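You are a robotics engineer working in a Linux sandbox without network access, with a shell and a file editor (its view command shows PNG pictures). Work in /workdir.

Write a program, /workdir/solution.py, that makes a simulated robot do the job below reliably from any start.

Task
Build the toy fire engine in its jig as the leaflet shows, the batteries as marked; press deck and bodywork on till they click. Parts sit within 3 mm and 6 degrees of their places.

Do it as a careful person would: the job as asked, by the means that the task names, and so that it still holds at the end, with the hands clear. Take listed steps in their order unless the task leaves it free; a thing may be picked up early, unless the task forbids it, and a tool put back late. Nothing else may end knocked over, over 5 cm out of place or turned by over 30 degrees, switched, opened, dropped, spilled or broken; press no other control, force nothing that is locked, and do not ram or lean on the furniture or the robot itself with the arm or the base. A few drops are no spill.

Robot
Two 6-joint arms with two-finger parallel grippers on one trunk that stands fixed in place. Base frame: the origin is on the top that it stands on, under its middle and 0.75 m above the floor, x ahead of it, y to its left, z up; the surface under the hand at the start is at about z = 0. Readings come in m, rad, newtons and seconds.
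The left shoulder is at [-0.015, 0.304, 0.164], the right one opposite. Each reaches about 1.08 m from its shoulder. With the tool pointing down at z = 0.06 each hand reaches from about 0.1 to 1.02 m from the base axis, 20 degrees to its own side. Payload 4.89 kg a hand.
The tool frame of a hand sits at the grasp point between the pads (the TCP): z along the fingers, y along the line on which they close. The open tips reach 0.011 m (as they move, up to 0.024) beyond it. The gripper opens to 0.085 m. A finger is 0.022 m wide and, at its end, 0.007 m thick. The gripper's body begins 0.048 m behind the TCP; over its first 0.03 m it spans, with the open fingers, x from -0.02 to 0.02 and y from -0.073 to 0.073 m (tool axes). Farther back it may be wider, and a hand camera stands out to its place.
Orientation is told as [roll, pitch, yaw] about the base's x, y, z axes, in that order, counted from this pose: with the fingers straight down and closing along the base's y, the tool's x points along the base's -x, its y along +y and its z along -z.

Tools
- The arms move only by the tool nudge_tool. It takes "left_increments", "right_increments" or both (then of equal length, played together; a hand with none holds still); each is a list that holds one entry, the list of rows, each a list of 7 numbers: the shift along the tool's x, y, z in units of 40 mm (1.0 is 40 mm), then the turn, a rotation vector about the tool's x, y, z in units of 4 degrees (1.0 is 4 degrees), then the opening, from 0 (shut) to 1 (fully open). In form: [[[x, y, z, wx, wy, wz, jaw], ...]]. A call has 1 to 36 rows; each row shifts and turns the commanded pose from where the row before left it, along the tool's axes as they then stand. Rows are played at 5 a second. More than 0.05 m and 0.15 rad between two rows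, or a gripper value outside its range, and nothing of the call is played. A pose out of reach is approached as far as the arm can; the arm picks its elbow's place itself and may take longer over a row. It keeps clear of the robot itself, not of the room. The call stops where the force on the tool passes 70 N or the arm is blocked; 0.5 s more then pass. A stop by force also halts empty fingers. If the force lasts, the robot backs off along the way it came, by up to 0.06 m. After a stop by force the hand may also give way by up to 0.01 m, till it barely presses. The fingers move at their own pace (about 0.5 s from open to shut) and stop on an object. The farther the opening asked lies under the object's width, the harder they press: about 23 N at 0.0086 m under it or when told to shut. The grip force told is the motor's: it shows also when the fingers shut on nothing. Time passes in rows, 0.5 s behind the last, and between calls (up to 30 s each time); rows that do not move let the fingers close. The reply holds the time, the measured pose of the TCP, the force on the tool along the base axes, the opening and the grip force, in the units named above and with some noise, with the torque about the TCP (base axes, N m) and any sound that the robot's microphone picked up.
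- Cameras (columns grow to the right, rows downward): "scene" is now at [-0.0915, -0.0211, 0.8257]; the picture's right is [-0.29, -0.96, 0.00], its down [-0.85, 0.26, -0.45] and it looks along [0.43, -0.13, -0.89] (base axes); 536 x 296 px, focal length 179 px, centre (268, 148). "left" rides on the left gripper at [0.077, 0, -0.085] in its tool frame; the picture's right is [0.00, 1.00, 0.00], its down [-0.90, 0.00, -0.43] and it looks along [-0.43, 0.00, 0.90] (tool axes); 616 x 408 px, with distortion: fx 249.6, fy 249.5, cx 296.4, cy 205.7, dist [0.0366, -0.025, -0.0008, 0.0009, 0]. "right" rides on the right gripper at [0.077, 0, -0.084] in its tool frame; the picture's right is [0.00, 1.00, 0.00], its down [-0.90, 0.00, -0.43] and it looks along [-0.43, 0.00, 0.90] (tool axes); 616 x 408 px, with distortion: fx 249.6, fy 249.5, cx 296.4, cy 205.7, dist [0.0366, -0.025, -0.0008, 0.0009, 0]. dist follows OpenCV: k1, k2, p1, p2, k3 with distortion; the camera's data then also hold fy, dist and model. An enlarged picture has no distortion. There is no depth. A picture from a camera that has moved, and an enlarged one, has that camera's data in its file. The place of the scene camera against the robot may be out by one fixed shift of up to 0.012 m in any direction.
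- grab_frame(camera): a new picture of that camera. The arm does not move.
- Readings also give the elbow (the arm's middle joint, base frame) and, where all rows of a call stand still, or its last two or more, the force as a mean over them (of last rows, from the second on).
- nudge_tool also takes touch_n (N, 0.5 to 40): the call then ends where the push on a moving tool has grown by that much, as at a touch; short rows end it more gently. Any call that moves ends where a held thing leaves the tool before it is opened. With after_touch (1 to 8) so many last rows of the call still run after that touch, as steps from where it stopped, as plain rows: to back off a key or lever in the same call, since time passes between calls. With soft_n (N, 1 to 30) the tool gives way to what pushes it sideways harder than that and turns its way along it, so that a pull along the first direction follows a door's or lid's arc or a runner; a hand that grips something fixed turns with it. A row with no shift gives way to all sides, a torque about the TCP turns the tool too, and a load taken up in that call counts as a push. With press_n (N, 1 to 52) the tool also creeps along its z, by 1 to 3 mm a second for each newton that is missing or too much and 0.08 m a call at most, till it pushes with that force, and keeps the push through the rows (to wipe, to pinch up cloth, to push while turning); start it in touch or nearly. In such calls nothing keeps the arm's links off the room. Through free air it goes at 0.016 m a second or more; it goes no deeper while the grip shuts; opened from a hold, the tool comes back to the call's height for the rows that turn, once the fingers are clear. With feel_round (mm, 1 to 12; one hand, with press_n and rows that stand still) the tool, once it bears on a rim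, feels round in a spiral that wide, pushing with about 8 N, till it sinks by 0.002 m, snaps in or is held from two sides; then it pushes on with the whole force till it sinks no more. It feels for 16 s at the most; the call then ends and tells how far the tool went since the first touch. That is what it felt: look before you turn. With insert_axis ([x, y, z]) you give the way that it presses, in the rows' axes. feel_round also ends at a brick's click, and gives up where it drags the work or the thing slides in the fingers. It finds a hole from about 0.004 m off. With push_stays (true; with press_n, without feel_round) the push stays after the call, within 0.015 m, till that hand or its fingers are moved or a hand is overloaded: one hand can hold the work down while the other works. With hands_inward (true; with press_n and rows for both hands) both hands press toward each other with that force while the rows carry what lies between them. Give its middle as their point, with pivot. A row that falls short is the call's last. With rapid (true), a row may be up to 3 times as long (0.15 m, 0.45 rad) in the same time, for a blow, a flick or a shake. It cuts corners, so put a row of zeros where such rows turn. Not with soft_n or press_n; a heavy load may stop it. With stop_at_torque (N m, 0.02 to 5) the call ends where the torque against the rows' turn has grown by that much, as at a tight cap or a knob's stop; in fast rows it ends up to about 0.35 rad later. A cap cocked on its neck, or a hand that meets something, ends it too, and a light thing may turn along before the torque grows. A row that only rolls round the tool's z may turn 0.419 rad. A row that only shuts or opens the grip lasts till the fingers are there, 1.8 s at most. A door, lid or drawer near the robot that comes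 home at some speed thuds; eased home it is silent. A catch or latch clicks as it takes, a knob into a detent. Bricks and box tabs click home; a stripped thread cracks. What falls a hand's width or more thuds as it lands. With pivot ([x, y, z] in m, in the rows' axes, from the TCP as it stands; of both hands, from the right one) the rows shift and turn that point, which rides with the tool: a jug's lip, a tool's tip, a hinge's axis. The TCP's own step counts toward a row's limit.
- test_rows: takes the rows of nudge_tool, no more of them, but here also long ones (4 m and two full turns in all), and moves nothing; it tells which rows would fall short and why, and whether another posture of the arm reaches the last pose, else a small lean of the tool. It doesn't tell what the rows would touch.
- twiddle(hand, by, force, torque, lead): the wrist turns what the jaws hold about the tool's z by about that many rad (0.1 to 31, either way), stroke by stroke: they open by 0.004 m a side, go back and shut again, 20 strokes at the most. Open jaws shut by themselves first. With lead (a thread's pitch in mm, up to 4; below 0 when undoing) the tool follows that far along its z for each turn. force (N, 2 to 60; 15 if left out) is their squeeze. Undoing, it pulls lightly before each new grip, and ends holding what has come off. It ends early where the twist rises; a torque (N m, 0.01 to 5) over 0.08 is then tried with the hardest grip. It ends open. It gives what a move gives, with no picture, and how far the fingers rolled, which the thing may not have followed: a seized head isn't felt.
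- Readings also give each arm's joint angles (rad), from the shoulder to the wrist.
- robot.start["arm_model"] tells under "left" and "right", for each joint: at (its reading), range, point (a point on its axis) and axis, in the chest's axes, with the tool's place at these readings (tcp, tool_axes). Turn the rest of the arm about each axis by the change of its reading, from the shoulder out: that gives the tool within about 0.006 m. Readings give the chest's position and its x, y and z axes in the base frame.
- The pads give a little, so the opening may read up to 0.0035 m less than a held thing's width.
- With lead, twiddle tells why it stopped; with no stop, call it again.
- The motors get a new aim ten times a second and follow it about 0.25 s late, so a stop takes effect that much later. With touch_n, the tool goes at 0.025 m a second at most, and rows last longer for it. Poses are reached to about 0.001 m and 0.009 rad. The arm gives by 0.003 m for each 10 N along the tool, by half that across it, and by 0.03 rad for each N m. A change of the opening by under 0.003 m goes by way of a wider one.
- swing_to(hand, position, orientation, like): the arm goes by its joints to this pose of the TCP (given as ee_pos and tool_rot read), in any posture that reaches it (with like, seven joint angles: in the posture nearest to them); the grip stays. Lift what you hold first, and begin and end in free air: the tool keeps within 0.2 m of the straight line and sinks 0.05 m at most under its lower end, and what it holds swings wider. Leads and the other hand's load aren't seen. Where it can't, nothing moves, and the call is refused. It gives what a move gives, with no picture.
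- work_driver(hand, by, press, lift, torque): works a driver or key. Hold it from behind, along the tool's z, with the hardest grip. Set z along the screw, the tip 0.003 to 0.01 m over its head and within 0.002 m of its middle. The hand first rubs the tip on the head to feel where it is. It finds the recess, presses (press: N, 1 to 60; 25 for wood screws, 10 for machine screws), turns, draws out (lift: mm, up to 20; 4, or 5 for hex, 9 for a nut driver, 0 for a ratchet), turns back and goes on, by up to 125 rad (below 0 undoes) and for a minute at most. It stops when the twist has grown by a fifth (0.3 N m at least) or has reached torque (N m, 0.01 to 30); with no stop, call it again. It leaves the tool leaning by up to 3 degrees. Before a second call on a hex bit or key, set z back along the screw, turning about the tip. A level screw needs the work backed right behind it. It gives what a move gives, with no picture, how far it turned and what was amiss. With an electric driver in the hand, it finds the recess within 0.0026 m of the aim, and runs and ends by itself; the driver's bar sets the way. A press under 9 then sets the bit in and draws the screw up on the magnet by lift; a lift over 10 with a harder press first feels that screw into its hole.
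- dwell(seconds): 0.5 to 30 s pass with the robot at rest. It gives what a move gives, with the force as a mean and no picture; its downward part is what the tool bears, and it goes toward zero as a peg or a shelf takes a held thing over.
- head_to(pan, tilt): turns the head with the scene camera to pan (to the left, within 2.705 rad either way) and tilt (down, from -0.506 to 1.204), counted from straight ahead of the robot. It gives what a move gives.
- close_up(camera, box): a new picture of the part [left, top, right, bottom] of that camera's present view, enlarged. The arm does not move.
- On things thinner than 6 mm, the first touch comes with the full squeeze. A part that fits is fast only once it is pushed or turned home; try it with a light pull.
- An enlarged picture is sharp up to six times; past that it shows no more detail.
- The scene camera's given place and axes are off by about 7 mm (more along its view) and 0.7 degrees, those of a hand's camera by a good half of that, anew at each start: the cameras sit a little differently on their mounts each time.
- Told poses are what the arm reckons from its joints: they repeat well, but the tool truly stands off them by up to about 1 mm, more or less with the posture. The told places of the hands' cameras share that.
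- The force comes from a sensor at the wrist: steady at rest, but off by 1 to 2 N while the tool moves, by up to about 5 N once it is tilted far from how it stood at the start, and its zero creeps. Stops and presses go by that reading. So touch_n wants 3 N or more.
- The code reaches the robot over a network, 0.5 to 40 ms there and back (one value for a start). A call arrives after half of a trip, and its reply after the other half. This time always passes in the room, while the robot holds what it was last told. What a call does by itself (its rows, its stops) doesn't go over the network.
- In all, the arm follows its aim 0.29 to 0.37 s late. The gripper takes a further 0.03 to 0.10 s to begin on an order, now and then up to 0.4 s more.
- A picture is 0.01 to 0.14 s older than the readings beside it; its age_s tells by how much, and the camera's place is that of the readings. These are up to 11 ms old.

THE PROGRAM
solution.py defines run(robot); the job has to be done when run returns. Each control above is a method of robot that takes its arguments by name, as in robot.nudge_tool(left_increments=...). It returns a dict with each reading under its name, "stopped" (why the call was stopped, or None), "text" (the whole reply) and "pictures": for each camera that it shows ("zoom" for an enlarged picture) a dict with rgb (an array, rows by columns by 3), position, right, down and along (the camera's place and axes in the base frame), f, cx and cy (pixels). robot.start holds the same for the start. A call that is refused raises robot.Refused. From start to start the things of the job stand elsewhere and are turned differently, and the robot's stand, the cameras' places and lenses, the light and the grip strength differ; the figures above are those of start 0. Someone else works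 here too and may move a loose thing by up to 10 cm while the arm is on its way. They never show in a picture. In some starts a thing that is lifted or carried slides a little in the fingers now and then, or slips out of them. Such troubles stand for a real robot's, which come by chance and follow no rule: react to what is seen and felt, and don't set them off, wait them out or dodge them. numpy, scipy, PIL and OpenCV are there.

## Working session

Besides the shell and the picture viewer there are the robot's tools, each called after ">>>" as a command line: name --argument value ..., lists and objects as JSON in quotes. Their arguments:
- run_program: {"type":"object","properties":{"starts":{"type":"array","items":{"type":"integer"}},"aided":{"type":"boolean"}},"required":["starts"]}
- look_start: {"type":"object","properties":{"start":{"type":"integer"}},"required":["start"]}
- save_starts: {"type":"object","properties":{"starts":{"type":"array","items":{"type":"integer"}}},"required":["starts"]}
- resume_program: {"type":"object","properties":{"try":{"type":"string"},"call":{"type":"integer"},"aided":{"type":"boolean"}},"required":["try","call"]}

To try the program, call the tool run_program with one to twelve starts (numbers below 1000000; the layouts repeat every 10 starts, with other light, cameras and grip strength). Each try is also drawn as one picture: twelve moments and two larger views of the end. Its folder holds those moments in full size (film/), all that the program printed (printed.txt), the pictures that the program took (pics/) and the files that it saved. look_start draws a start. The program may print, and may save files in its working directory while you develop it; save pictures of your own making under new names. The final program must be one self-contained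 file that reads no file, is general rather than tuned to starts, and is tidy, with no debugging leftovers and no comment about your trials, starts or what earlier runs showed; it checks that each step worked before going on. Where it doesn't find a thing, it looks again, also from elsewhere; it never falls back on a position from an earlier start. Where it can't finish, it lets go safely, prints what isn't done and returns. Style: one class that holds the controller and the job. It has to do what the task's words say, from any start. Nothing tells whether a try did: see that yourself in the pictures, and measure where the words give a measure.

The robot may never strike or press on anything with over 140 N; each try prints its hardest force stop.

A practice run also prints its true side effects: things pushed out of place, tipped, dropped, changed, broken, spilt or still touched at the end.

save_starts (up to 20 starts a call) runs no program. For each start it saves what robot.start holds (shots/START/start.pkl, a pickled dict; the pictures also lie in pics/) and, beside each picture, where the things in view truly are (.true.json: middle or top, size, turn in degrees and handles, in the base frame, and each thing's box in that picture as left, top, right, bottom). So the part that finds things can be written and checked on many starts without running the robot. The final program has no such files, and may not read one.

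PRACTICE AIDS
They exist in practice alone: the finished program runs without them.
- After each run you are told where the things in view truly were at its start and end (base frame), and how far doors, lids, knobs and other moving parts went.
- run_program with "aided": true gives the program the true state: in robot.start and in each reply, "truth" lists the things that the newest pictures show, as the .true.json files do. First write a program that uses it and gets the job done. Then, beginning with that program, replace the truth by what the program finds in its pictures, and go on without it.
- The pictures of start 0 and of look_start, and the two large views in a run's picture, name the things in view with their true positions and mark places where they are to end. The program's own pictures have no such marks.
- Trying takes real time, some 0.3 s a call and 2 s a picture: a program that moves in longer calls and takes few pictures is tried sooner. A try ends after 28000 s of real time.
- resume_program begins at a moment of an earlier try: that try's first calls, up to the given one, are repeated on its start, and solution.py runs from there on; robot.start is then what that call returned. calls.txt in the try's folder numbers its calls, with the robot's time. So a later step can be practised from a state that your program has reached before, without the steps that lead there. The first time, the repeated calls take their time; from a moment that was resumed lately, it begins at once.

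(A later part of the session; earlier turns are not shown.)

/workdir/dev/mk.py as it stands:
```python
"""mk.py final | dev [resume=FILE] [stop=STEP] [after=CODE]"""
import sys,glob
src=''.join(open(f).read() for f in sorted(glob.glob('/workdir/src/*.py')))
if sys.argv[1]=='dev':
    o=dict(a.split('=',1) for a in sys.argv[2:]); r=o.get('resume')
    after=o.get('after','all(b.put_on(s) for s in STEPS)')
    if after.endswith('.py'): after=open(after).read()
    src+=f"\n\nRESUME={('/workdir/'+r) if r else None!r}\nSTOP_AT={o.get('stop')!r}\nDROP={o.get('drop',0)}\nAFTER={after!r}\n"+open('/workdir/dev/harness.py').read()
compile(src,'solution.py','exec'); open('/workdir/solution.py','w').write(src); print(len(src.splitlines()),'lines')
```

>>> run_program --starts '[130,131,132,133,134,135,136,137,138,139]'

```text
start 130: the program ran to its end; ended at 622 s after 436 calls; force stops 0; side effects: none; picture: runs/025_start130/film.png
truly, at the start (base frame, m): chassis middle [0.155, 0.008, 0.015], turned 69.0 degrees; wheel axle middle [0.243, 0.228, 0.022], turned -3.0 degrees; wheel axle middle [0.35, 0.201, 0.022], turned -94.0 degrees; wheel axle middle [0.387, -0.299, 0.022], turned 50.0 degrees; drive gearbox middle [0.09, -0.241, 0.011], turned -31.0 degrees; penlight battery middle [0.447, -0.113, 0.012], turned 1.0 degrees; penlight battery middle [0.449, -0.159, 0.012], turned 1.0 degrees; bench seat middle [0.425, -0.448, 0.017], turned 2.0 degrees; hose reel middle [0.466, -0.288, 0.01], turned -73.0 degrees; hose reel middle [0.283, -0.052, 0.01], turned 94.0 degrees; deck middle [0.154, -0.565, 0.018], turned -4.0 degrees; cab middle [0.395, -0.755, 0.029], turned 7.0 degrees; light bar middle [0.515, -0.542, 0.008], turned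 -149.0 degrees; tank body middle [0.365, -0.592, 0.029], turned 88.0 degrees; turntable middle [0.456, -0.381, 0.012], turned -90.0 degrees; ladder middle [0.45, -0.59, 0.006], turned -98.0 degrees
truly, at the end (base frame, m): chassis middle [0.276, -0.28, 0.037], turned -90.0 degrees; wheel axle middle [0.276, -0.38, 0.034], turned -90.0 degrees; wheel axle middle [0.276, -0.239, 0.034], turned -90.0 degrees; wheel axle middle [0.276, -0.167, 0.034], turned 90.0 degrees; penlight battery middle [0.289, -0.203, 0.033], turned -90.0 degrees; penlight battery middle [0.262, -0.203, 0.033], turned 90.0 degrees; bench seat middle [0.276, -0.368, 0.076], turned -90.0 degrees; hose reel middle [0.261, -0.17, 0.062], turned -43.0 degrees; hose reel middle [0.29, -0.169, 0.062], turned 63.0 degrees; deck middle [0.276, -0.283, 0.049], turned -90.0 degrees; cab middle [0.276, -0.379, 0.081], turned -90.0 degrees; light bar middle [0.276, -0.392, 0.112], turned -90.0 degrees; tank body middle [0.276, -0.273, 0.081], turned -90.0 degrees; turntable middle [0.276, -0.223, 0.108], turned -90.0 degrees; ladder middle [0.276, -0.291, 0.116], turned -90.0 degrees; carton of ladders middle [0.65, -0.72, 0.055], turned -92.0 degrees
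The fire engine is built.

start 131: the program ran to its end; ended at 637 s after 464 calls; force stops 0; side effects: none; picture: runs/025_start131/film.png
truly, at the start (base frame, m): chassis middle [0.243, 0.03, 0.015], turned -92.0 degrees; wheel axle middle [0.407, 0.214, 0.022], turned 132.0 degrees; wheel axle middle [0.065, -0.119, 0.022], turned 117.0 degrees; wheel axle middle [0.164, -0.221, 0.022], turned -177.0 degrees; drive gearbox middle [0.365, -0.238, 0.011], turned -97.0 degrees; penlight battery middle [0.439, -0.085, 0.012], turned 2.0 degrees; penlight battery middle [0.441, -0.131, 0.012], turned 2.0 degrees; bench seat middle [0.164, -0.115, 0.017], turned -45.0 degrees; hose reel middle [0.321, -0.098, 0.01], turned -9.0 degrees; hose reel middle [0.342, -0.382, 0.01], turned 64.0 degrees; deck middle [0.171, -0.688, 0.018], turned -48.0 degrees; cab middle [0.353, -0.702, 0.029], turned 52.0 degrees; tank body middle [0.365, -0.492, 0.029], turned 92.0 degrees; turntable middle [0.404, -0.345, 0.012], turned 131.0 degrees; ladder middle [0.48, -0.621, 0.006], turned -68.0 degrees; battery rest middle [0.44, -0.108, 0.004], turned -88.0 degrees
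truly, at the end (base frame, m): chassis middle [0.275, -0.28, 0.037], turned -90.0 degrees; wheel axle middle [0.275, -0.239, 0.034], turned 90.0 degrees; wheel axle middle [0.275, -0.167, 0.034], turned 90.0 degrees; wheel axle middle [0.274, -0.381, 0.034], turned 90.0 degrees; drive gearbox middle [0.275, -0.31, 0.037], turned -90.0 degrees; penlight battery middle [0.29, -0.203, 0.033], turned -90.0 degrees; penlight battery middle [0.26, -0.204, 0.033], turned 90.0 degrees; bench seat middle [0.275, -0.369, 0.076], turned -90.0 degrees; hose reel middle [0.289, -0.17, 0.062], turned -70.0 degrees; hose reel middle [0.261, -0.17, 0.062], turned 34.0 degrees; deck middle [0.275, -0.283, 0.049], turned -90.0 degrees; cab middle [0.275, -0.379, 0.081], turned -90.0 degrees; light bar middle [0.275, -0.392, 0.112], turned -90.0 degrees; tank body middle [0.275, -0.273, 0.081], turned -90.0 degrees; turntable middle [0.275, -0.223, 0.108], turned -89.0 degrees; ladder middle [0.275, -0.291, 0.116], turned -90.0 degrees
The fire engine is built.

start 132: the program ran to its end; ended at 654 s after 462 calls; force stops 0; side effects: none; picture: runs/025_start132/film.png
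truly, at the start (base frame, m): chassis middle [0.112, -0.178, 0.015], turned 42.0 degrees; wheel axle middle [0.372, -0.437, 0.022], turned -143.0 degrees; wheel axle middle [0.153, -0.598, 0.022], turned 172.0 degrees; wheel axle middle [0.486, -0.217, 0.022], turned -164.0 degrees; drive gearbox middle [0.419, -0.566, 0.011], turned 105.0 degrees; penlight battery middle [0.468, -0.415, 0.012], turned -8.0 degrees; penlight battery middle [0.462, -0.461, 0.012], turned -8.0 degrees; hose reel middle [0.454, -0.314, 0.01], turned -12.0 degrees; hose reel middle [0.487, -0.838, 0.01], turned 109.0 degrees; deck middle [0.107, -0.958, 0.018], turned 85.0 degrees; cab middle [0.352, -0.983, 0.029], turned -103.0 degrees; light bar middle [0.489, -0.621, 0.008], turned 113.0 degrees; tank body middle [0.274, -0.823, 0.029], turned -123.0 degrees; turntable middle [0.353, -0.685, 0.012], turned 16.0 degrees; ladder middle [0.414, -0.833, 0.006], turned -97.0 degrees; motor cap middle [0.355, 0.085, 0.008], turned -90.0 degrees
truly, at the end (base frame, m): chassis middle [0.274, -0.58, 0.037], turned -90.0 degrees; wheel axle middle [0.274, -0.538, 0.034], turned 90.0 degrees; wheel axle middle [0.275, -0.68, 0.034], turned -90.0 degrees; wheel axle middle [0.274, -0.467, 0.034], turned 91.0 degrees; drive gearbox middle [0.274, -0.61, 0.037], turned -90.0 degrees; penlight battery middle [0.287, -0.503, 0.033], turned -90.0 degrees; penlight battery middle [0.26, -0.504, 0.033], turned 90.0 degrees; bench seat middle [0.275, -0.669, 0.076], turned -90.0 degrees; hose reel middle [0.288, -0.47, 0.062], turned -42.0 degrees; hose reel middle [0.259, -0.469, 0.062], turned 139.0 degrees; deck middle [0.274, -0.583, 0.049], turned -90.0 degrees; cab middle [0.275, -0.679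, 0.081], turned -90.0 degrees; light bar middle [0.275, -0.692, 0.112], turned 91.0 degrees; tank body middle [0.274, -0.573, 0.081], turned -90.0 degrees; turntable middle [0.274, -0.523, 0.108], turned -89.0 degrees; ladder middle [0.272, -0.591, 0.116], turned -91.0 degrees
The fire engine is built.

start 133: the program ran to its end; ended at 702 s after 476 calls; force stops 0; side effects: none; picture: runs/025_start133/film.png
truly, at the start (base frame, m): chassis middle [0.262, 0.386, 0.015], turned -82.0 degrees; wheel axle middle [0.509, 0.48, 0.022], turned 18.0 degrees; wheel axle middle [0.041, 0.25, 0.022], turned -146.0 degrees; wheel axle middle [0.061, 0.125, 0.022], turned 77.0 degrees; drive gearbox middle [0.376, 0.102, 0.011], turned -89.0 degrees; penlight battery middle [0.463, 0.204, 0.012], turned 8.0 degrees; penlight battery middle [0.47, 0.158, 0.012], turned 8.0 degrees; hose reel middle [0.555, 0.275, 0.01], turned 172.0 degrees; hose reel middle [0.521, -0.338, 0.01], turned 98.0 degrees; deck middle [0.223, -0.346, 0.018], turned -106.0 degrees; cab middle [0.479, -0.456, 0.029], turned -49.0 degrees; light bar middle [0.29, -0.167, 0.008], turned -95.0 degrees; tank body middle [0.428, -0.225, 0.029], turned -79.0 degrees; turntable middle [0.192, -0.033, 0.012], turned -40.0 degrees; ladder middle [0.42, -0.1, 0.006], turned -169.0 degrees; carton of wheels middle [0.64, 0.44, 0.075], turned -89.0 degrees
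truly, at the end (base frame, m): chassis middle [0.276, 0.019, 0.037], turned -90.0 degrees; wheel axle middle [0.276, -0.081, 0.034], turned -90.0 degrees; wheel axle middle [0.276, 0.133, 0.034], turned -90.0 degrees; wheel axle middle [0.276, 0.061, 0.034], turned 90.0 degrees; drive gearbox middle [0.276, -0.009, 0.037], turned -90.0 degrees; penlight battery middle [0.291, 0.097, 0.033], turned -90.0 degrees; penlight battery middle [0.263, 0.096, 0.033], turned 90.0 degrees; bench seat middle [0.276, -0.069, 0.076], turned -91.0 degrees; hose reel middle [0.261, 0.13, 0.062], turned 142.0 degrees; hose reel middle [0.29, 0.13, 0.062], turned 128.0 degrees; deck middle [0.276, 0.016, 0.049], turned -90.0 degrees; cab middle [0.276, -0.08, 0.081], turned -90.0 degrees; light bar middle [0.276, -0.093, 0.112], turned -90.0 degrees; tank body middle [0.276, 0.026, 0.081], turned -90.0 degrees; turntable middle [0.276, 0.076, 0.108], turned -90.0 degrees; ladder middle [0.276, 0.008, 0.116], turned -90.0 degrees
The fire engine is built.

start 134: the program ran to its end; ended at 687 s after 465 calls; force stops 0; side effects: none; picture: runs/025_start134/film.png
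truly, at the start (base frame, m): chassis middle [0.179, 0.112, 0.015], turned 78.0 degrees; wheel axle middle [0.259, 0.176, 0.022], turned -12.0 degrees; wheel axle middle [0.453, 0.227, 0.022], turned -55.0 degrees; wheel axle middle [0.374, -0.092, 0.022], turned 177.0 degrees; drive gearbox middle [0.16, -0.119, 0.011], turned 85.0 degrees; penlight battery middle [0.46, -0.107, 0.012], turned -6.0 degrees; penlight battery middle [0.455, -0.153, 0.012], turned -6.0 degrees; bench seat middle [0.468, -0.616, 0.017], turned 167.0 degrees; hose reel middle [0.21, -0.262, 0.01], turned -176.0 degrees; hose reel middle [0.46, 0.018, 0.01], turned 165.0 degrees; deck middle [0.354, -0.63, 0.018], turned -84.0 degrees; cab middle [0.413, -0.356, 0.029], turned 37.0 degrees; light bar middle [0.384, -0.273, 0.008], turned -99.0 degrees; tank body middle [0.086, -0.622, 0.029], turned 111.0 degrees; turntable middle [0.446, -0.713, 0.012], turned -110.0 degrees; ladder middle [0.488, -0.383, 0.006], turned -90.0 degrees
truly, at the end (base frame, m): chassis middle [0.275, -0.28, 0.037], turned -90.0 degrees; wheel axle middle [0.275, -0.238, 0.034], turned -90.0 degrees; wheel axle middle [0.276, -0.166, 0.034], turned -90.0 degrees; wheel axle middle [0.274, -0.381, 0.034], turned 90.0 degrees; penlight battery middle [0.29, -0.203, 0.033], turned -90.0 degrees; penlight battery middle [0.262, -0.203, 0.033], turned 90.0 degrees; hose reel middle [0.261, -0.169, 0.062], turned -176.0 degrees; hose reel middle [0.29, -0.169, 0.062], turned 135.0 degrees; deck middle [0.275, -0.283, 0.049], turned -90.0 degrees; cab middle [0.274, -0.379, 0.081], turned -90.0 degrees; light bar middle [0.274, -0.392, 0.112], turned -90.0 degrees; tank body middle [0.275, -0.273, 0.081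], turned -90.0 degrees; turntable middle [0.275, -0.223, 0.108], turned -90.0 degrees; ladder middle [0.275, -0.291, 0.116], turned -90.0 degrees; carton of ladders middle [0.65, -0.72, 0.055], turned -92.0 degrees; leaflet middle [0.63, -0.27, 0.133], turned -89.0 degrees
The fire engine is built.

start 135: the program ran to its end; ended at 645 s after 458 calls; force stops 0; side effects: none; picture: runs/025_start135/film.png
truly, at the start (base frame, m): chassis middle [0.21, 0.343, 0.015], turned 70.0 degrees; wheel axle middle [0.343, 0.608, 0.024], turned -149.0 degrees; wheel axle middle [0.461, 0.58, 0.022], turned -89.0 degrees; wheel axle middle [0.404, 0.414, 0.024], turned 6.0 degrees; drive gearbox middle [0.349, 0.257, 0.011], turned 109.0 degrees; penlight battery middle [0.433, 0.257, 0.012], turned -5.0 degrees; penlight battery middle [0.429, 0.211, 0.012], turned -5.0 degrees; bench seat middle [0.381, 0.087, 0.017], turned 38.0 degrees; hose reel middle [0.434, 0.013, 0.01], turned -74.0 degrees; hose reel middle [0.202, -0.033, 0.01], turned -51.0 degrees; deck middle [0.129, -0.143, 0.018], turned -93.0 degrees; cab middle [0.293, -0.369, 0.029], turned -83.0 degrees; light bar middle [0.188, 0.176, 0.008], turned 83.0 degrees; tank body middle [0.289, -0.166, 0.029], turned -118.0 degrees; turntable middle [0.51, -0.176, 0.012], turned 180.0 degrees; ladder middle [0.41, -0.137, 0.006], turned -72.0 degrees
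truly, at the end (base frame, m): chassis middle [0.275, 0.119, 0.037], turned -90.0 degrees; wheel axle middle [0.275, 0.161, 0.034], turned 90.0 degrees; wheel axle middle [0.275, 0.019, 0.034], turned 90.0 degrees; wheel axle middle [0.275, 0.233, 0.034], turned 90.0 degrees; bench seat middle [0.275, 0.031, 0.076], turned -90.0 degrees; hose reel middle [0.29, 0.23, 0.062], turned -44.0 degrees; hose reel middle [0.261, 0.231, 0.062], turned -51.0 degrees; deck middle [0.275, 0.116, 0.049], turned -90.0 degrees; cab middle [0.275, 0.02, 0.081], turned -90.0 degrees; light bar middle [0.275, 0.007, 0.112], turned 91.0 degrees; tank body middle [0.275, 0.126, 0.081], turned -90.0 degrees; turntable middle [0.275, 0.176, 0.108], turned -90.0 degrees; ladder middle [0.275, 0.108, 0.116], turned -90.0 degrees; carton of wheels middle [0.64, 0.54, 0.075], turned -89.0 degrees; wheel rest middle [0.364, 0.502, 0.005], turned -94.0 degrees
The fire engine is built.

start 136: the program ran to its end; ended at 581 s after 425 calls; force stops 0; side effects: none; picture: runs/025_start136/film.png
truly, at the start (base frame, m): chassis middle [0.164, -0.119, 0.015], turned 68.0 degrees; wheel axle middle [0.488, 0.113, 0.022], turned 67.0 degrees; wheel axle middle [0.22, 0.107, 0.022], turned 79.0 degrees; wheel axle middle [0.461, -0.002, 0.022], turned 170.0 degrees; drive gearbox middle [0.355, -0.168, 0.011], turned -82.0 degrees; penlight battery middle [0.467, -0.139, 0.012], turned -3.0 degrees; penlight battery middle [0.465, -0.185, 0.012], turned -3.0 degrees; bench seat middle [0.459, -0.37, 0.017], turned -60.0 degrees; hose reel middle [0.4, -0.331, 0.01], turned -103.0 degrees; hose reel middle [0.342, -0.305, 0.01], turned -19.0 degrees; deck middle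 [0.251, -0.614, 0.018], turned 86.0 degrees; cab middle [0.148, -0.607, 0.029], turned 67.0 degrees; light bar middle [0.48, -0.46, 0.008], turned -131.0 degrees; tank body middle [0.381, -0.585, 0.029], turned 47.0 degrees; turntable middle [0.408, -0.459, 0.012], turned 139.0 degrees; ladder middle [0.191, -0.378, 0.006], turned 84.0 degrees
truly, at the end (base frame, m): chassis middle [0.275, -0.28, 0.037], turned -90.0 degrees; wheel axle middle [0.275, -0.166, 0.034], turned 90.0 degrees; wheel axle middle [0.275, -0.238, 0.034], turned 90.0 degrees; wheel axle middle [0.275, -0.38, 0.034], turned 90.0 degrees; drive gearbox middle [0.275, -0.309, 0.037], turned -90.0 degrees; penlight battery middle [0.289, -0.203, 0.033], turned -90.0 degrees; penlight battery middle [0.261, -0.203, 0.033], turned 90.0 degrees; bench seat middle [0.275, -0.368, 0.076], turned -90.0 degrees; hose reel middle [0.29, -0.169, 0.062], turned -73.0 degrees; hose reel middle [0.261, -0.17, 0.062], turned -19.0 degrees; deck middle [0.275, -0.283, 0.049], turned -90.0 degrees; cab middle [0.275, -0.379, 0.081], turned -90.0 degrees; light bar middle [0.275, -0.392, 0.112], turned -90.0 degrees; tank body middle [0.275, -0.273, 0.081], turned -90.0 degrees; turntable middle [0.275, -0.223, 0.108], turned -90.0 degrees; ladder middle [0.275, -0.291, 0.116], turned -90.0 degrees
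The fire engine is built.

start 137: the program ran to its end; ended at 709 s after 481 calls; force stops 0; side effects: none; picture: runs/025_start137/film.png
truly, at the start (base frame, m): chassis middle [0.136, -0.215, 0.015], turned -11.0 degrees; wheel axle middle [0.201, -0.012, 0.022], turned 58.0 degrees; wheel axle middle [0.438, -0.011, 0.022], turned -118.0 degrees; wheel axle middle [0.349, -0.255, 0.024], turned -5.0 degrees; drive gearbox middle [0.478, -0.157, 0.011], turned 119.0 degrees; penlight battery middle [0.43, -0.41, 0.012], turned 24.0 degrees; penlight battery middle [0.448, -0.452, 0.012], turned 24.0 degrees; bench seat middle [0.204, -0.525, 0.017], turned -10.0 degrees; hose reel middle [0.518, -0.729, 0.01], turned 25.0 degrees; hose reel middle [0.208, -0.703, 0.01], turned 167.0 degrees; deck middle [0.092, -0.666, 0.018], turned 103.0 degrees; cab middle [0.395, -0.604, 0.029], turned -176.0 degrees; light bar middle [0.414, -0.331, 0.008], turned -78.0 degrees; tank body middle [0.359, -0.746, 0.029], turned -61.0 degrees; turntable middle [0.46, -0.747, 0.012], turned 69.0 degrees; ladder middle [0.277, -0.912, 0.006], turned -22.0 degrees
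truly, at the end (base frame, m): chassis middle [0.275, -0.481, 0.037], turned -90.0 degrees; wheel axle middle [0.274, -0.438, 0.034], turned -90.0 degrees; wheel axle middle [0.274, -0.58, 0.034], turned 90.0 degrees; wheel axle middle [0.275, -0.366, 0.034], turned -90.0 degrees; drive gearbox middle [0.274, -0.51, 0.037], turned -90.0 degrees; penlight battery middle [0.288, -0.403, 0.033], turned -90.0 degrees; penlight battery middle [0.26, -0.403, 0.033], turned 91.0 degrees; hose reel middle [0.261, -0.37, 0.062], turned 175.0 degrees; hose reel middle [0.29, -0.369, 0.062], turned -132.0 degrees; deck middle [0.275, -0.484, 0.049], turned -90.0 degrees; cab middle [0.275, -0.58, 0.081], turned -90.0 degrees; light bar middle [0.275, -0.593, 0.112], turned -90.0 degrees; tank body middle [0.275, -0.474, 0.081], turned -90.0 degrees; turntable middle [0.275, -0.424, 0.108], turned -91.0 degrees; ladder middle [0.275, -0.492, 0.116], turned -90.0 degrees; leaflet middle [0.607, -0.473, 0.133], turned -92.0 degrees
The fire engine is built.

start 138: the program ran to its end; ended at 1537 s after 985 calls; force stops 0; side effects: none; picture: runs/025_start138/film.png
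truly, at the start (base frame, m): chassis middle [0.165, 0.004, 0.015], turned 82.0 degrees; wheel axle middle [0.232, 0.224, 0.022], turned -89.0 degrees; wheel axle middle [0.313, -0.027, 0.024], turned 160.0 degrees; wheel axle middle [0.491, 0.124, 0.022], turned -141.0 degrees; drive gearbox middle [0.368, -0.178, 0.011], turned -76.0 degrees; penlight battery middle [0.47, -0.147, 0.012], turned 12.0 degrees; penlight battery middle [0.48, -0.192, 0.012], turned 12.0 degrees; bench seat middle [0.196, -0.243, 0.017], turned 90.0 degrees; hose reel middle [0.43, -0.33, 0.01], turned -117.0 degrees; hose reel middle [0.404, -0.084, 0.01], turned -11.0 degrees; deck middle [0.147, -0.622, 0.018], turned 134.0 degrees; light bar middle [0.355, -0.293, 0.008], turned -44.0 degrees; tank body middle [0.522, -0.508, 0.029], turned 2.0 degrees; turntable middle [0.381, -0.407, 0.012], turned 173.0 degrees; ladder middle [0.113, -0.272, 0.006], turned 112.0 degrees; leaflet middle [0.624, -0.21, 0.133], turned -91.0 degrees
truly, at the end (base frame, m): chassis middle [0.276, -0.28, 0.037], turned -90.0 degrees; wheel axle middle [0.277, -0.166, 0.034], turned -90.0 degrees; wheel axle middle [0.276, -0.379, 0.034], turned 90.0 degrees; wheel axle middle [0.277, -0.238, 0.034], turned -90.0 degrees; drive gearbox middle [0.276, -0.309, 0.037], turned -90.0 degrees; penlight battery middle [0.262, -0.202, 0.033], turned 90.0 degrees; penlight battery middle [0.29, -0.202, 0.033], turned -90.0 degrees; bench seat middle [0.276, -0.368, 0.076], turned -90.0 degrees; hose reel middle [0.291, -0.168, 0.062], turned -86.0 degrees; hose reel middle [0.262, -0.168, 0.062], turned -11.0 degrees; deck middle [0.276, -0.283, 0.049], turned -90.0 degrees; cab middle [0.276, -0.379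, 0.081], turned -90.0 degrees; light bar middle [0.276, -0.392, 0.112], turned -90.0 degrees; tank body middle [0.272, -0.272, 0.085], turned -55.0 degrees; turntable middle [0.241, -0.234, 0.113], turned -54.0 degrees; ladder middle [0.275, -0.291, 0.11], turned -90.0 degrees
Not put on: ladder

start 139: the program ran to its end; ended at 728 s after 501 calls; force stops 0; side effects: none; picture: runs/025_start139/film.png
truly, at the start (base frame, m): chassis middle [0.097, -0.224, 0.015], turned -150.0 degrees; wheel axle middle [0.309, -0.108, 0.022], turned 96.0 degrees; wheel axle middle [0.47, -0.197, 0.022], turned 60.0 degrees; wheel axle middle [0.23, -0.313, 0.022], turned -40.0 degrees; drive gearbox middle [0.385, -0.518, 0.011], turned -101.0 degrees; penlight battery middle [0.472, -0.393, 0.012], turned 3.0 degrees; penlight battery middle [0.475, -0.439, 0.012], turned 3.0 degrees; bench seat middle [0.511, -0.29, 0.017], turned 159.0 degrees; hose reel middle [0.345, -0.709, 0.01], turned -9.0 degrees; deck middle [0.255, -0.876, 0.018], turned -89.0 degrees; cab middle [0.446, -0.997, 0.029], turned 155.0 degrees; tank body middle [0.344, -0.863, 0.029], turned -90.0 degrees; turntable middle [0.479, -0.593, 0.012], turned -69.0 degrees; ladder middle [0.483, -0.866, 0.006], turned -145.0 degrees; carton of wheels middle [0.64, -0.16, 0.075], turned -89.0 degrees; carton of shafts middle [0.655, 0.06, 0.045], turned -93.0 degrees
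truly, at the end (base frame, m): chassis middle [0.275, -0.58, 0.037], turned -90.0 degrees; wheel axle middle [0.275, -0.538, 0.034], turned -90.0 degrees; wheel axle middle [0.274, -0.466, 0.034], turned -90.0 degrees; wheel axle middle [0.275, -0.681, 0.034], turned -90.0 degrees; penlight battery middle [0.289, -0.503, 0.033], turned -90.0 degrees; penlight battery middle [0.261, -0.503, 0.033], turned 90.0 degrees; bench seat middle [0.275, -0.668, 0.076], turned -90.0 degrees; hose reel middle [0.26, -0.469, 0.062], turned -58.0 degrees; hose reel middle [0.289, -0.469, 0.062], turned -9.0 degrees; deck middle [0.275, -0.583, 0.049], turned -90.0 degrees; cab middle [0.275, -0.679, 0.081], turned -90.0 degrees; light bar middle [0.275, -0.692, 0.112], turned -90.0 degrees; tank body middle [0.275, -0.573, 0.081], turned -90.0 degrees; turntable middle [0.275, -0.523, 0.108], turned -89.0 degrees; ladder middle [0.275, -0.591, 0.116], turned -90.0 degrees; leaflet middle [0.629, -0.58, 0.133], turned -90.0 degrees
The fire engine is built.
```

View /workdir/runs/025_start138/film.png

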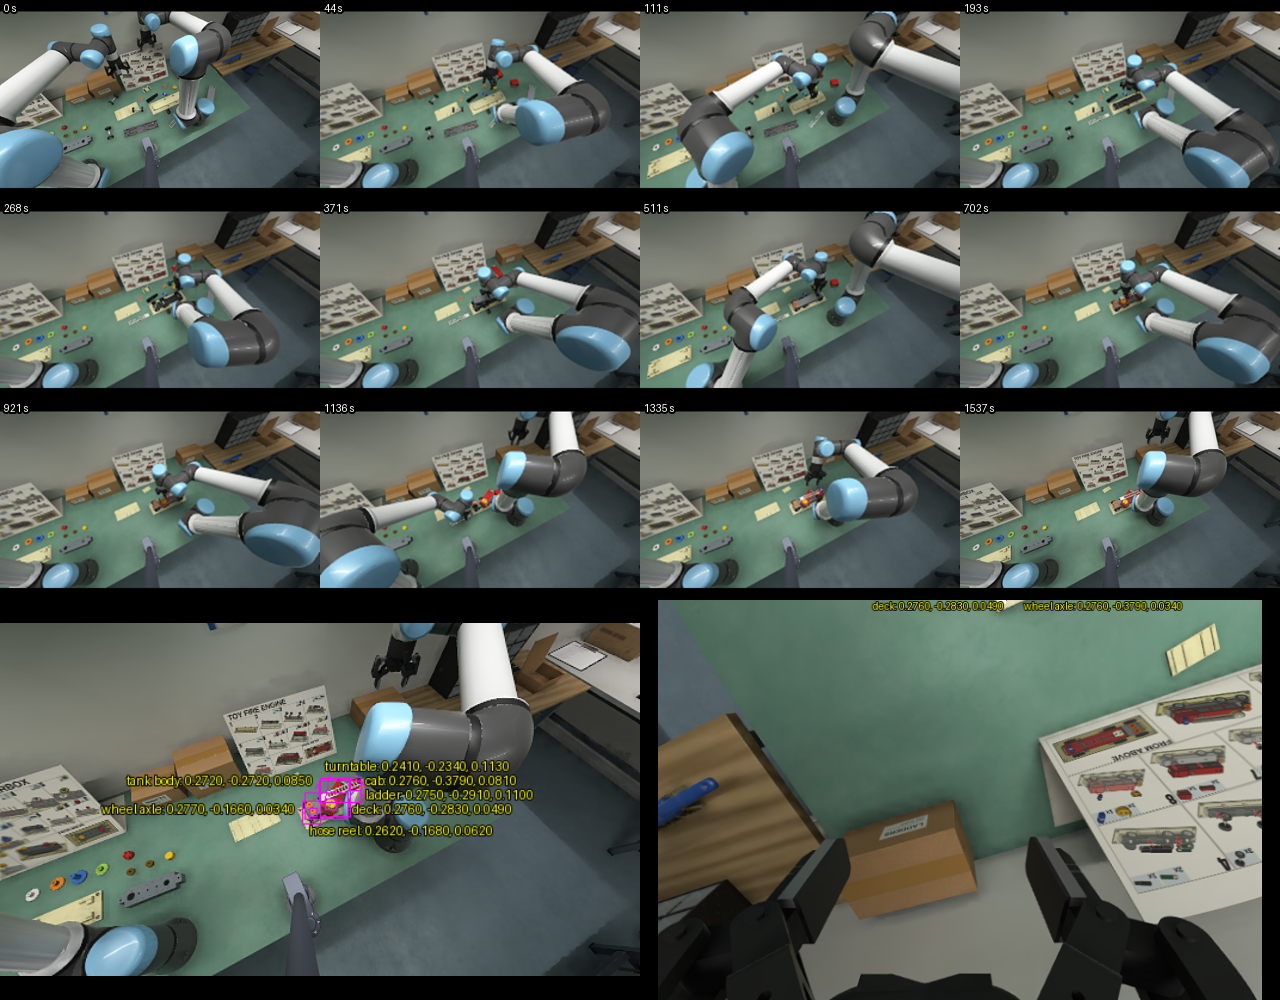

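```bash
cd /workdir; cp solution.py final_v1.py; ls runs/025_start138 runs/025_start138/film; ls runs/025_start138/pics | wc -l; wc runs/025_start138/calls.txt; sed -n 1,5p runs/025_start138/calls.txt | cut -c1-300; grep -n -i "snap\|pop\|heard\|left the tool" runs/025_start138/calls.txt | cut -c1-250 | head -60
```

```text
runs/025_start138:
calls.txt
film
film.png
pics
printed.txt
solution.py

runs/025_start138/film:
00_0s.png
01_44s.png
02_111s.png
03_193s.png
04_268s.png
05_371s.png
06_511s.png
07_702s.png
08_921s.png
09_1136s.png
10_1335s.png
11_1537s.png
288
  985  3940 22424 runs/025_start138/calls.txt
1 4.7 s nudge_tool
2 10.0 s nudge_tool
3 10.0 s test_rows
4 16.1 s nudge_tool
5 16.1 s grab_frame
```

```bash
cd /workdir && python dev/mk.py dev; ls runs/025_start138/pics | tr '\n' ' ' | cut -c1-3000
```

```text
2004 lines
000_left.json 000_left.png 000_right.json 000_right.png 000_scene.json 000_scene.png 007_left.json 007_left.png 012_zoom.json 012_zoom.png 016_zoom.json 016_zoom.png 019_zoom.json 019_zoom.png 023_zoom.json 023_zoom.png 027_zoom.json 027_zoom.png 030_right.json 030_right.png 034_right.json 034_right.png 037_right.json 037_right.png 041_right.json 041_right.png 044_right.json 044_right.png 050_zoom.json 050_zoom.png 053_zoom.json 053_zoom.png 056_zoom.json 056_zoom.png 060_zoom.json 060_zoom.png 064_zoom.json 064_zoom.png 068_zoom.json 068_zoom.png 073_zoom.json 073_zoom.png 089_zoom.json 089_zoom.png 099_zoom.json 099_zoom.png 1004_zoom.json 1004_zoom.png 1012_zoom.json 1012_zoom.png 1015_zoom.json 1015_zoom.png 1026_right.json 1026_right.png 1029_right.json 1029_right.png 1032_right.json 1032_right.png 1035_zoom.json 1035_zoom.png 1038_zoom.json 1038_zoom.png 1041_zoom.json 1041_zoom.png 110_zoom.json 110_zoom.png 115_zoom.json 115_zoom.png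 118_zoom.json 118_zoom.png 127_zoom.json 127_zoom.png 136_zoom.json 136_zoom.png 139_zoom.json 139_zoom.png 142_zoom.json 142_zoom.png 151_zoom.json 151_zoom.png 160_zoom.json 160_zoom.png 163_zoom.json 163_zoom.png 166_zoom.json 166_zoom.png 175_zoom.json 175_zoom.png 184_zoom.json 184_zoom.png 187_zoom.json 187_zoom.png 190_zoom.json 190_zoom.png 193_zoom.json 193_zoom.png 202_zoom.json 202_zoom.png 210_zoom.json 210_zoom.png 214_zoom.json 214_zoom.png 217_zoom.json 217_zoom.png 226_zoom.json 226_zoom.png 234_zoom.json 234_zoom.png 237_zoom.json 237_zoom.png 241_zoom.json 241_zoom.png 249_zoom.json 249_zoom.png 258_zoom.json 258_zoom.png 261_zoom.json 261_zoom.png 264_zoom.json 264_zoom.png 273_zoom.json 273_zoom.png 280_zoom.json 280_zoom.png 289_zoom.json 289_zoom.png 299_zoom.json 299_zoom.png 302_zoom.json 302_zoom.png 305_zoom.json 305_zoom.png 313_zoom.json 313_zoom.png 322_zoom.json 322_zoom.png 325_zoom.json 325_zoom.png 328_zoom.json 328_zoom.png 336_zoom.json 336_zoom.png 345_zoom.json 345_zoom.png 348_zoom.json 348_zoom.png 354_zoom.json 354_zoom.png 362_zoom.json 362_zoom.png 374_zoom.json 374_zoom.png 378_zoom.json 378_zoom.png 382_zoom.json 382_zoom.png 390_zoom.json 390_zoom.png 401_zoom.json 401_zoom.png 404_zoom.json 404_zoom.png 407_zoom.json 407_zoom.png 415_zoom.json 415_zoom.png 424_zoom.json 424_zoom.png 427_zoom.json 427_zoom.png 430_zoom.json 430_zoom.png 438_zoom.json 438_zoom.png 446_zoom.json 446_zoom.png 450_zoom.json 450_zoom.png 453_zoom.json 453_zoom.png 461_zoom.json 461_zoom.png 469_zoom.json 469_zoom.png 472_zoom.json 472_zoom.png 476_zoom.json 476_zoom.png 484_zoom.json 484_zoom.png 512_zoom.json 512_zoom.png 520_zoom.json 520_zoom.png 549_zoom.json 549_zoom.png 557_zoom.json 557_zoom.png 585_zoom.json 585_zoom.png 593_zoom.json 593_zoom.png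 621_zoom.json 621_zoom.png 629_zoom.json 629_zoom.png 657_zoom.json 657_zoom.png 665_zoom.json 665_zoom.png 693_zoom.json 693_zoom.png 702_zoom.json 702_zoom.png 730_zoom.json 730_zoom.png 739_zoom.json 739_zoom.png 766_zoom.json 766_z
```

>>> run_program --starts '[138]' --aided true

```text
start 138: the program ran to its end; ended at 754 s after 498 calls; force stops 0; side effects: none; picture: runs/026_start138/film.png
truly, at the start (base frame, m): chassis middle [0.165, 0.004, 0.015], turned 82.0 degrees; wheel axle middle [0.232, 0.224, 0.022], turned -89.0 degrees; wheel axle middle [0.313, -0.027, 0.024], turned 160.0 degrees; wheel axle middle [0.491, 0.124, 0.022], turned -141.0 degrees; drive gearbox middle [0.368, -0.178, 0.011], turned -76.0 degrees; penlight battery middle [0.47, -0.147, 0.012], turned 12.0 degrees; penlight battery middle [0.48, -0.192, 0.012], turned 12.0 degrees; bench seat middle [0.196, -0.243, 0.017], turned 90.0 degrees; hose reel middle [0.43, -0.33, 0.01], turned -117.0 degrees; hose reel middle [0.404, -0.084, 0.01], turned -11.0 degrees; deck middle [0.147, -0.622, 0.018], turned 134.0 degrees; light bar middle [0.355, -0.293, 0.008], turned -44.0 degrees; tank body middle [0.522, -0.508, 0.029], turned 2.0 degrees; turntable middle [0.381, -0.407, 0.012], turned 173.0 degrees; ladder middle [0.113, -0.272, 0.006], turned 112.0 degrees; leaflet middle [0.624, -0.21, 0.133], turned -91.0 degrees
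truly, at the end (base frame, m): chassis middle [0.275, -0.279, 0.037], turned -90.0 degrees; wheel axle middle [0.275, -0.165, 0.034], turned -90.0 degrees; wheel axle middle [0.276, -0.38, 0.034], turned 90.0 degrees; wheel axle middle [0.275, -0.238, 0.034], turned -90.0 degrees; drive gearbox middle [0.276, -0.308, 0.037], turned -90.0 degrees; penlight battery middle [0.289, -0.201, 0.033], turned -90.0 degrees; penlight battery middle [0.261, -0.201, 0.033], turned 91.0 degrees; bench seat middle [0.276, -0.368, 0.076], turned -90.0 degrees; hose reel middle [0.289, -0.168, 0.062], turned -86.0 degrees; hose reel middle [0.259, -0.168, 0.062], turned -11.0 degrees; deck middle [0.275, -0.282, 0.049], turned -90.0 degrees; cab middle [0.276, -0.378, 0.081], turned -89.0 degrees; light bar middle [0.276, -0.391, 0.112], turned -89.0 degrees; tank body middle [0.275, -0.272, 0.081], turned -90.0 degrees; turntable middle [0.275, -0.222, 0.108], turned -91.0 degrees; ladder middle [0.275, -0.29, 0.116], turned -90.0 degrees
pick failed ladder 53
pick failed ladder 57
slid chassis 81 [-1.0, 0.4, 0.0] [-0.0, 0.1, -0.0]
put back deck 241
431 heard: pop
slid ladder 440 [-0.2, -0.0, -0.0] [0.0, 0.1, -0.0]
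pressed ladder True 2 -> 1 457
pressed ladder True 1 -> 1 465
pressed lightbar True 1 -> 1 473
pressed turntable True 1 -> 1 481
pressed cab True 1 -> 1 489
pressed tank True 1 -> 0 496
The fire engine is built.
calls 498 t 754.0 wall 572
```

```bash
cd /workdir && awk '/^== tank/,0' runs/026_start138/log.txt | grep -v "rec \|close_up" | cut -c1-230 | head -130
```

```text
== tank (call 339, t 519, wall 379)
  PICK tank right cost 0.5 lean 0 room 6.0 at (520.9,-506.9,0.0 y2.5) goal (274.8,-272.3,52.0 y-89.6) tilt 0 w 56
341 t522.9 nudge r 11  (520.8,-507.0,102.2 y2.5) F [0.0, 0.6, 0.3] w72.0 g0 
   TRUE loose tank [-0.7, -0.3, 0.5] yaw -0.5 tilt 0
344 t524.2 nudge r 2  (522.5,-507.7,83.1 y2.5) F [0.5, 0.5, 0.0] w72.0 g0 
345 t526.8 nudge r 3 {'touch_n': 4} (522.5,-507.6,39.5 y2.5) F [0.3, 0.5, 0.3] w72.0 g0 
346 t527.8 nudge r 1  (522.4,-507.6,39.4 y2.5) F [-0.2, 0.6, 0.4] w59.2 g0 
347 t528.9 nudge r 1  (522.6,-507.6,39.8 y2.5) F [-0.1, -0.4, 0.7] w56.0 g39 
349 t535.1 nudge r 27  (274.0,-272.8,124.9 y-89.6) F [0.1, -0.2, 0.2] w56.0 g39 
   fit 350 tank d [0.1, -0.1, -0.0] [0.0, 0.2, 0.0] q 0.62
   fit 350 tank d [-0.2, -0.1, 0.2] [0.0, -0.6, 0.0] q 0.66
   fit 350 tank d [0.0, -0.1, 0.1] [0.0, 0.1, 0.0] q 0.62
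   fit 350 tank d [0.4, -0.1, -0.4] [0.0, 1.0, 0.0] q 0.62
   fit 350 engine d [0.7, 0.3, 0.1] [-0.0, 0.0, -0.1] q 0.56
   TRUE held tank [0.1, -0.0, 0.4] yaw -0.4 tilt 0
351 t537.7 nudge r 2 {'touch_n': 6} (274.5,-273.1,102.8 y-89.6) F [0.4, 0.0, -0.2] w56.0 g39 
352 t539.0 nudge r 3 {'touch_n': 5} (274.6,-273.0,98.4 y-89.6) F [0.2, -0.2, 0.3] w56.0 g39 
353 t540.5 nudge r 20 {'touch_n': 3} (274.9,-273.0,97.0 y-89.6) F [1.2, -0.6, 0.3] w56.0 g39 stopped in row 5 (right hand): TOUCH
354 t543.8 nudge r 19 {'touch_n': 5} (275.3,-273.2,92.3 y-89.7) F [0.9, -0.1, -2.5] w56.0 g39 heard: snap | stopped in row 14 (right hand): TOUCH
  SET tank True [0.2, -0.3, -0.2] calls 4
355 t545.1 nudge r 1  (275.3,-273.2,92.3 y-89.7) F [0.9, 0.0, 0.7] w60.8 g0 
356 t546.3 nudge r 3  (274.9,-273.3,134.9 y-89.7) F [0.3, 0.0, 0.3] w60.8 g0 
358 t547.6 nudge r 3  (274.8,-268.0,176.8 y-89.7) F [-0.2, 0.1, 0.5] w84.8 g0 
361 t549.7 nudge r 7  (310.3,-305.1,164.4 y-89.7) F [0.4, -0.1, 0.7] w84.8 g0 
   fit 359 engine d [0.5, 0.1, 0.2] [0.0, 0.0, 0.0] q 0.64
   fit 362 engine d [-0.1, 0.3, 0.4] [0.0, 0.0, 0.0] q 0.48
   fit 359 362 tank d [0.6, 0.0, -0.0] [0.0, 0.2, -0.1] q 0.67
   TRUE seated tank [0.4, 0.2, 0.0] yaw -0.4 tilt 0
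== cab (call 362, t 550, wall 405)
  PICK cab right cost 0.2 lean 0 room 6.0 at (334.5,-582.3,-0.0 y-109.5) goal (275.6,-378.3,52.0 y-89.6) tilt 0 w 56
364 t553.8 nudge r 10  (335.0,-581.9,103.4 y-109.4) F [0.3, -0.3, 0.4] w72.0 g0 
   TRUE loose cab [0.1, 0.0, -0.4] yaw 0.0 tilt 0
367 t555.4 nudge r 2  (334.5,-582.7,84.5 y-109.9) F [-0.2, -0.7, 0.9] w72.0 g0 
368 t557.8 nudge r 3 {'touch_n': 4} (334.5,-582.5,46.4 y-109.9) F [0.8, 0.0, 0.2] w72.0 g0 
369 t558.9 nudge r 1  (334.5,-582.5,46.4 y-109.9) F [0.7, 0.3, 0.2] w58.8 g0 
370 t559.9 nudge r 1  (334.5,-582.5,46.6 y-109.9) F [0.7, 0.2, 0.9] w56.0 g40 
372 t563.9 nudge r 16  (276.0,-378.1,151.8 y-89.8) F [0.7, 0.1, 0.9] w56.0 g40 
   fit 373 cab d [0.0, 0.1, -0.0] [-0.0, 0.3, 0.0] q 0.63
   fit 373 cab d [0.1, 0.1, -0.1] [-0.2, -0.0, 0.1] q 0.64
   fit 373 engine d [0.6, -0.0, -0.1] [-0.0, 0.0, 0.0] q 0.69
   TRUE held cab [0.4, 0.0, -0.6] yaw -0.2 tilt 0
374 t565.7 nudge r 2 {'touch_n': 6} (275.8,-378.0,141.0 y-89.3) F [0.3, -0.7, -0.1] w56.0 g40 
375 t570.2 nudge r 19 {'touch_n': 5} (275.4,-378.5,105.0 y-89.4) F [0.3, -0.3, -0.2] w56.0 g39 
376 t573.5 nudge r 20 {'touch_n': 3} (276.1,-378.5,99.1 y-89.4) F [0.9, -0.1, -1.3] w56.0 g39 heard: snap | stopped in row 14 (right hand): TOUCH
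  SET cab True [0.6, -0.1, 0.7] calls 3
377 t574.8 nudge r 1  (275.9,-378.6,100.0 y-89.4) F [0.5, -0.1, 0.4] w60.8 g0 
378 t576.2 nudge r 4  (275.6,-378.2,174.5 y-89.4) F [0.1, -0.7, -0.3] w60.8 g0 
380 t577.5 nudge r 3  (275.8,-373.3,177.5 y-89.4) F [0.6, -0.5, 0.4] w84.8 g0 
383 t579.6 nudge r 7  (311.1,-410.8,164.3 y-89.4) F [0.7, -0.8, 0.8] w84.8 g0 
   fit 381 engine d [0.4, 0.0, -0.1] [-0.0, 0.0, -0.1] q 0.65
   fit 384 engine d [0.2, -0.0, -0.2] [-0.0, 0.0, 0.1] q 0.49
   fit 381 384 cab d [0.2, 0.2, 0.4] [-0.5, 0.5, 0.3] q 0.69
   TRUE seated cab [0.8, 0.5, -0.3] yaw 0.4 tilt 0
== turntable (call 384, t 580, wall 429)
  PICK turntable right cost 0.3 lean 0 room 6.0 at (379.6,-405.0,0.0 y169.3) goal (274.5,-222.6,96.0 y-89.6) tilt 0 w 38
386 t585.4 nudge r 19  (378.9,-404.9,93.2 y-10.9) F [0.1, -0.4, 0.6] w54.0 g0 
   TRUE loose turntable [-0.3, 0.9, -0.1] yaw -1.4 tilt 0
389 t587.1 nudge r 2  (381.1,-405.8,54.4 y-5.5) F [0.9, 0.2, 0.3] w54.0 g0 
390 t589.2 nudge r 2 {'touch_n': 4} (380.5,-405.7,24.4 y-5.5) F [0.8, 0.2, 0.9] w54.0 g0 
391 t590.2 nudge r 1  (380.5,-405.7,24.4 y-5.5) F [0.7, 0.2, 0.5] w40.8 g0 
392 t591.3 nudge r 1  (380.6,-405.7,24.5 y-5.5) F [0.8, -0.2, 1.0] w38.0 g40 
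394 t596.9 nudge r 24  (274.1,-223.2,141.4 y90.4) F [0.6, 0.0, 0.2] w38.0 g40 
   fit 395 turntable d [0.7, 0.2, -0.0] [0.0, -0.0, -0.0] q 0.49
   fit 395 turntable d [0.5, 0.2, 0.2] [-0.0, 0.0, -0.8] q 0.48
   fit 395 engine d [0.2, 0.1, 0.2] [0.0, 0.0, -0.1] q 0.70
   TRUE held turntable [-0.1, 0.1, 0.0] yaw -1.4 tilt 0
396 t598.9 nudge r 2 {'touch_n': 6} (274.3,-223.2,130.0 y90.4) F [0.6, 0.3, 0.5] w38.0 g40 
397 t599.9 nudge r 2 {'touch_n': 5} (274.9,-223.5,126.2 y90.4) F [0.6, 0.5, -0.1] w38.0 g40 
398 t603.0 nudge r 20 {'touch_n': 3} (274.9,-223.7,122.0 y90.4) F [-0.1, -0.2, 1.3] w38.0 g40 stopped in row 12 (right hand): TOUCH
399 t604.9 nudge r 12 {'touch_n': 5} (275.0,-223.5,121.0 y90.4) F [0.6, -0.2, 0.8] w38.0 g40 heard: snap | stopped in row 7 (right hand): TOUCH
  SET turntable True [0.3, -0.5, 0.4] calls 4
400 t606.0 nudge r 1  (275.0,-223.6,121.0 y90.4) F [0.7, 0.0, 0.1] w42.8 g0 
401 t607.2 nudge r 3  (275.0,-223.4,162.8 y90.4) F [0.4, -0.3, 0.2] w42.8 g0 
403 t608.5 nudge r 3  (273.6,-227.5,204.0 y90.4) F [0.5, 0.4, 0.4] w85.2 g0 
406 t610.6 nudge r 7  (309.8,-190.1,190.5 y90.3) F [-0.8, -1.0, -1.1] w85.2 g0 
   fit 404 engine d [-0.2, 0.7, 0.4] [0.0, -0.0, -0.0] q 0.65
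   fit 407 engine d [0.1, 0.5, 0.3] [-0.0, 0.0, 0.1] q 0.52
   fit 404 407 turntable d [0.1, -0.1, 0.2] [-0.6, -0.2, -0.3] q 0.56
   TRUE seated turntable [0.3, 0.6, 0.0] yaw -1.1 tilt 0
== lightbar (call 407, t 611, wall 457)
  PICK lightbar right cost 1.6 lean 10 room 4.1 at (355.1,-292.5,-0.0 y137.1) goal (275.6,-391.2,104.0 y-89.4) tilt 0 w 14
409 t615.9 nudge r 15  (357.2,-289.8,96.7 y47.1) F [0.1, -0.2, 0.3] w30.0 g0 
   TRUE loose lightbar [0.0, -0.1, 0.3] yaw 0.2 tilt 0
412 t617.2 nudge r 2  (357.1,-290.6,51.0 y45.6) F [0.3, 0.3, 0.1] w30.0 g0 
413 t619.0 nudge r 2 {'touch_n': 4} (357.0,-290.7,27.3 y45.6) F [0.6, -0.5, 0.1] w30.0 g0 
414 t620.0 nudge r 1  (357.0,-290.7,27.3 y45.6) F [0.5, -0.5, -0.3] w17.2 g0 
415 t621.1 nudge r 1  (357.0,-290.7,27.3 y45.6) F [0.8, -0.4, 0.2] w14.0 g40 
417 t625.0 nudge r 16  (278.3,-390.7,152.3 y0.4) F [0.3, -0.2, 0.1] w14.0 g40 
   fit 418 lightbar d [-0.0, 0.5, 0.0] [-0.0, 0.1, -0.0] q 0.51
   fit 418 lightbar d [0.0, 0.4, -0.1] [-0.0, -0.0, -0.1] q 0.51
   fit 418 engine d [-0.0, -0.3, 0.4] [-0.0, 0.0, 0.3] q 0.45
   TRUE held lightbar [-0.1, -0.2, -0.7] yaw -0.4 tilt 0
419 t627.0 nudge r 2 {'touch_n': 6} (279.3,-391.2,141.1 y0.9) F [0.6, 0.0, 0.1] w14.0 g40 
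420 t628.1 nudge r 2 {'touch_n': 5} (278.8,-391.1,137.8 y0.9) F [0.6, 0.2, 0.3] w14.0 g40 
421 t631.6 nudge r 20 {'touch_n': 3} (279.4,-391.7,131.8 y0.9) F [-0.2, -0.2, -2.0] w14.0 g40 heard: snap | stopped in row 15 (right hand): TOUCH
  SET lightbar True [0.3, -0.5, 0.2] calls 3
422 t632.7 nudge r 1  (279.8,-390.9,131.7 y0.9) F [-0.2, -0.3, 0.4] w19.2 g0 
423 t633.9 nudge r 3  (279.4,-390.9,173.7 y0.9) F [0.5, -0.4, 0.0] w19.2 g0 
425 t635.2 nudge r 3  (270.5,-390.0,207.5 y0.9) F [0.6, -0.1, -0.4] w84.8 g0 
428 t637.3 nudge r 7  (308.5,-426.0,195.1 y0.8) F [0.4, -0.3, -0.1] w84.8 g0 
   fit 426 engine d [0.5, -0.3, 0.4] [0.0, -0.0, 0.2] q 0.52
   fit 429 engine d [0.2, -0.2, 0.5] [-0.0, 0.0, 0.1] q 0.53
   fit 426 429 lightbar d [0.3, 0.1, 0.3] [0.4, -1.2, -0.2] q 0.61
   TRUE seated lightbar [0.5, 0.2, 0.3] yaw -0.5 tilt 0
== ladder (call 429, t 637, wall 482)
  PICK ladder right cost 0.6 lean 0 room 6.0 at (239.1,-5.7,0.2 y90.3) goal (274.5,-290.7,110.0 y-89.9) tilt 0 w 26
431 t644.3 nudge r 24  (239.4,-45.2,94.9 y90.2) F [0.8, 0.0, 0.4] w42.4 g0 heard: pop
   TRUE loose ladder [-0.5, -0.0, -0.4] yaw -0.4 tilt 0
434 t645.8 nudge r 2  (238.9,-46.7,45.4 y90.2) F [0.6, 0.2, 0.9] w42.4 g0 
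435 t647.4 nudge r 2 {'touch_n': 4} (239.2,-46.2,26.3 y90.2) F [0.7, -0.7, 0.4] w42.4 g0 
436 t648.5 nudge r 1  (239.2,-46.2,26.3 y90.2) F [1.0, -0.7, 0.5] w28.4 g0 
437 t649.6 nudge r 1  (239.2,-46.2,26.3 y90.2) F [0.9, -0.5, 0.3] w26.0 g40 
439 t657.5 nudge r 35  (274.9,-251.3,170.3 y-89.7) F [0.1, -0.1, 0.0] w26.0 g40 
   fit 440 ladder d [-0.9, -0.2, 0.0] [0.0, 0.3, 0.0] q 0.72
   fit 440 ladder d [0.0, -0.3, -1.4] [0.0, -0.2, 0.1] q 0.69
   fit 440 ladder d [-0.3, -0.3, -0.9] [0.0, 0.0, 0.1] q 0.71
   fit 440 ladder d [-0.0, -0.2, -0.3] [0.0, 4.2, 0.1] q 0.36
   fit 440 engine d [-0.7, -0.2, -0.0] [0.0, 0.0, 0.2] q 0.57
slid ladder 440 [-0.2, -0.0, -0.0] [0.0, 0.1, -0.0]
   TRUE held ladder [0.0, -0.2, -0.4] yaw -0.3 tilt 0
441 t660.3 nudge r 2 {'touch_n': 6} (273.5,-250.4,146.6 y-89.7) F [0.9, 0.2, 0.2] w26.0 g40 
442 t663.0 nudge r 10 {'touch_n': 3} (274.2,-250.7,138.7 y-89.7) F [1.1, -0.2, 0.2] w26.0 g40 
443 t664.1 nudge r 2 {'touch_n': 6} (274.2,-250.7,138.7 y-89.7) F [0.7, 0.2, 0.5] w26.0 g41 
  SET ladder True [0.1, -0.3, 2.8] calls 3
444 t665.1 nudge r 1  (274.3,-250.5,137.9 y-89.7) F [0.2, -0.2, 0.5] w30.8 g0 
445 t666.4 nudge r 3  (274.2,-250.6,180.1 y-89.7) F [-0.2, 0.0, -0.2] w30.8 g0 
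447 t667.9 nudge r 4  (274.5,-284.8,211.4 y-89.7) F [0.6, 0.1, 0.7] w85.2 g0 
450 t670.0 nudge r 7  (310.3,-323.2,199.2 y-89.8) F [0.0, -0.5, 0.2] w85.2 g0 
   fit 448 engine d [-1.0, -0.1, 0.2] [0.0, -0.0, 0.1] q 0.68
   fit 451 engine d [-1.2, 0.2, 0.6] [0.0, 0.0, 0.1] q 0.46
```

```bash
cd /workdir && python - <<'E'
import cv2,numpy as np,glob
ns=[438,446,450,453,461,469,472,476,484,512,520,549]
ims=[]
for n in ns:
    im=cv2.imread(f'runs/025_start138/pics/{n}_zoom.png'); im=cv2.resize(im,(462,306)); cv2.putText(im,str(n),(5,20),0,.7,(0,255,255),2); ims.append(im)
cv2.imwrite('/tmp/m.png',np.vstack([np.hstack(ims[i:i+3]) for i in range(0,12,3)]))
E
```

```text
(no output)
```

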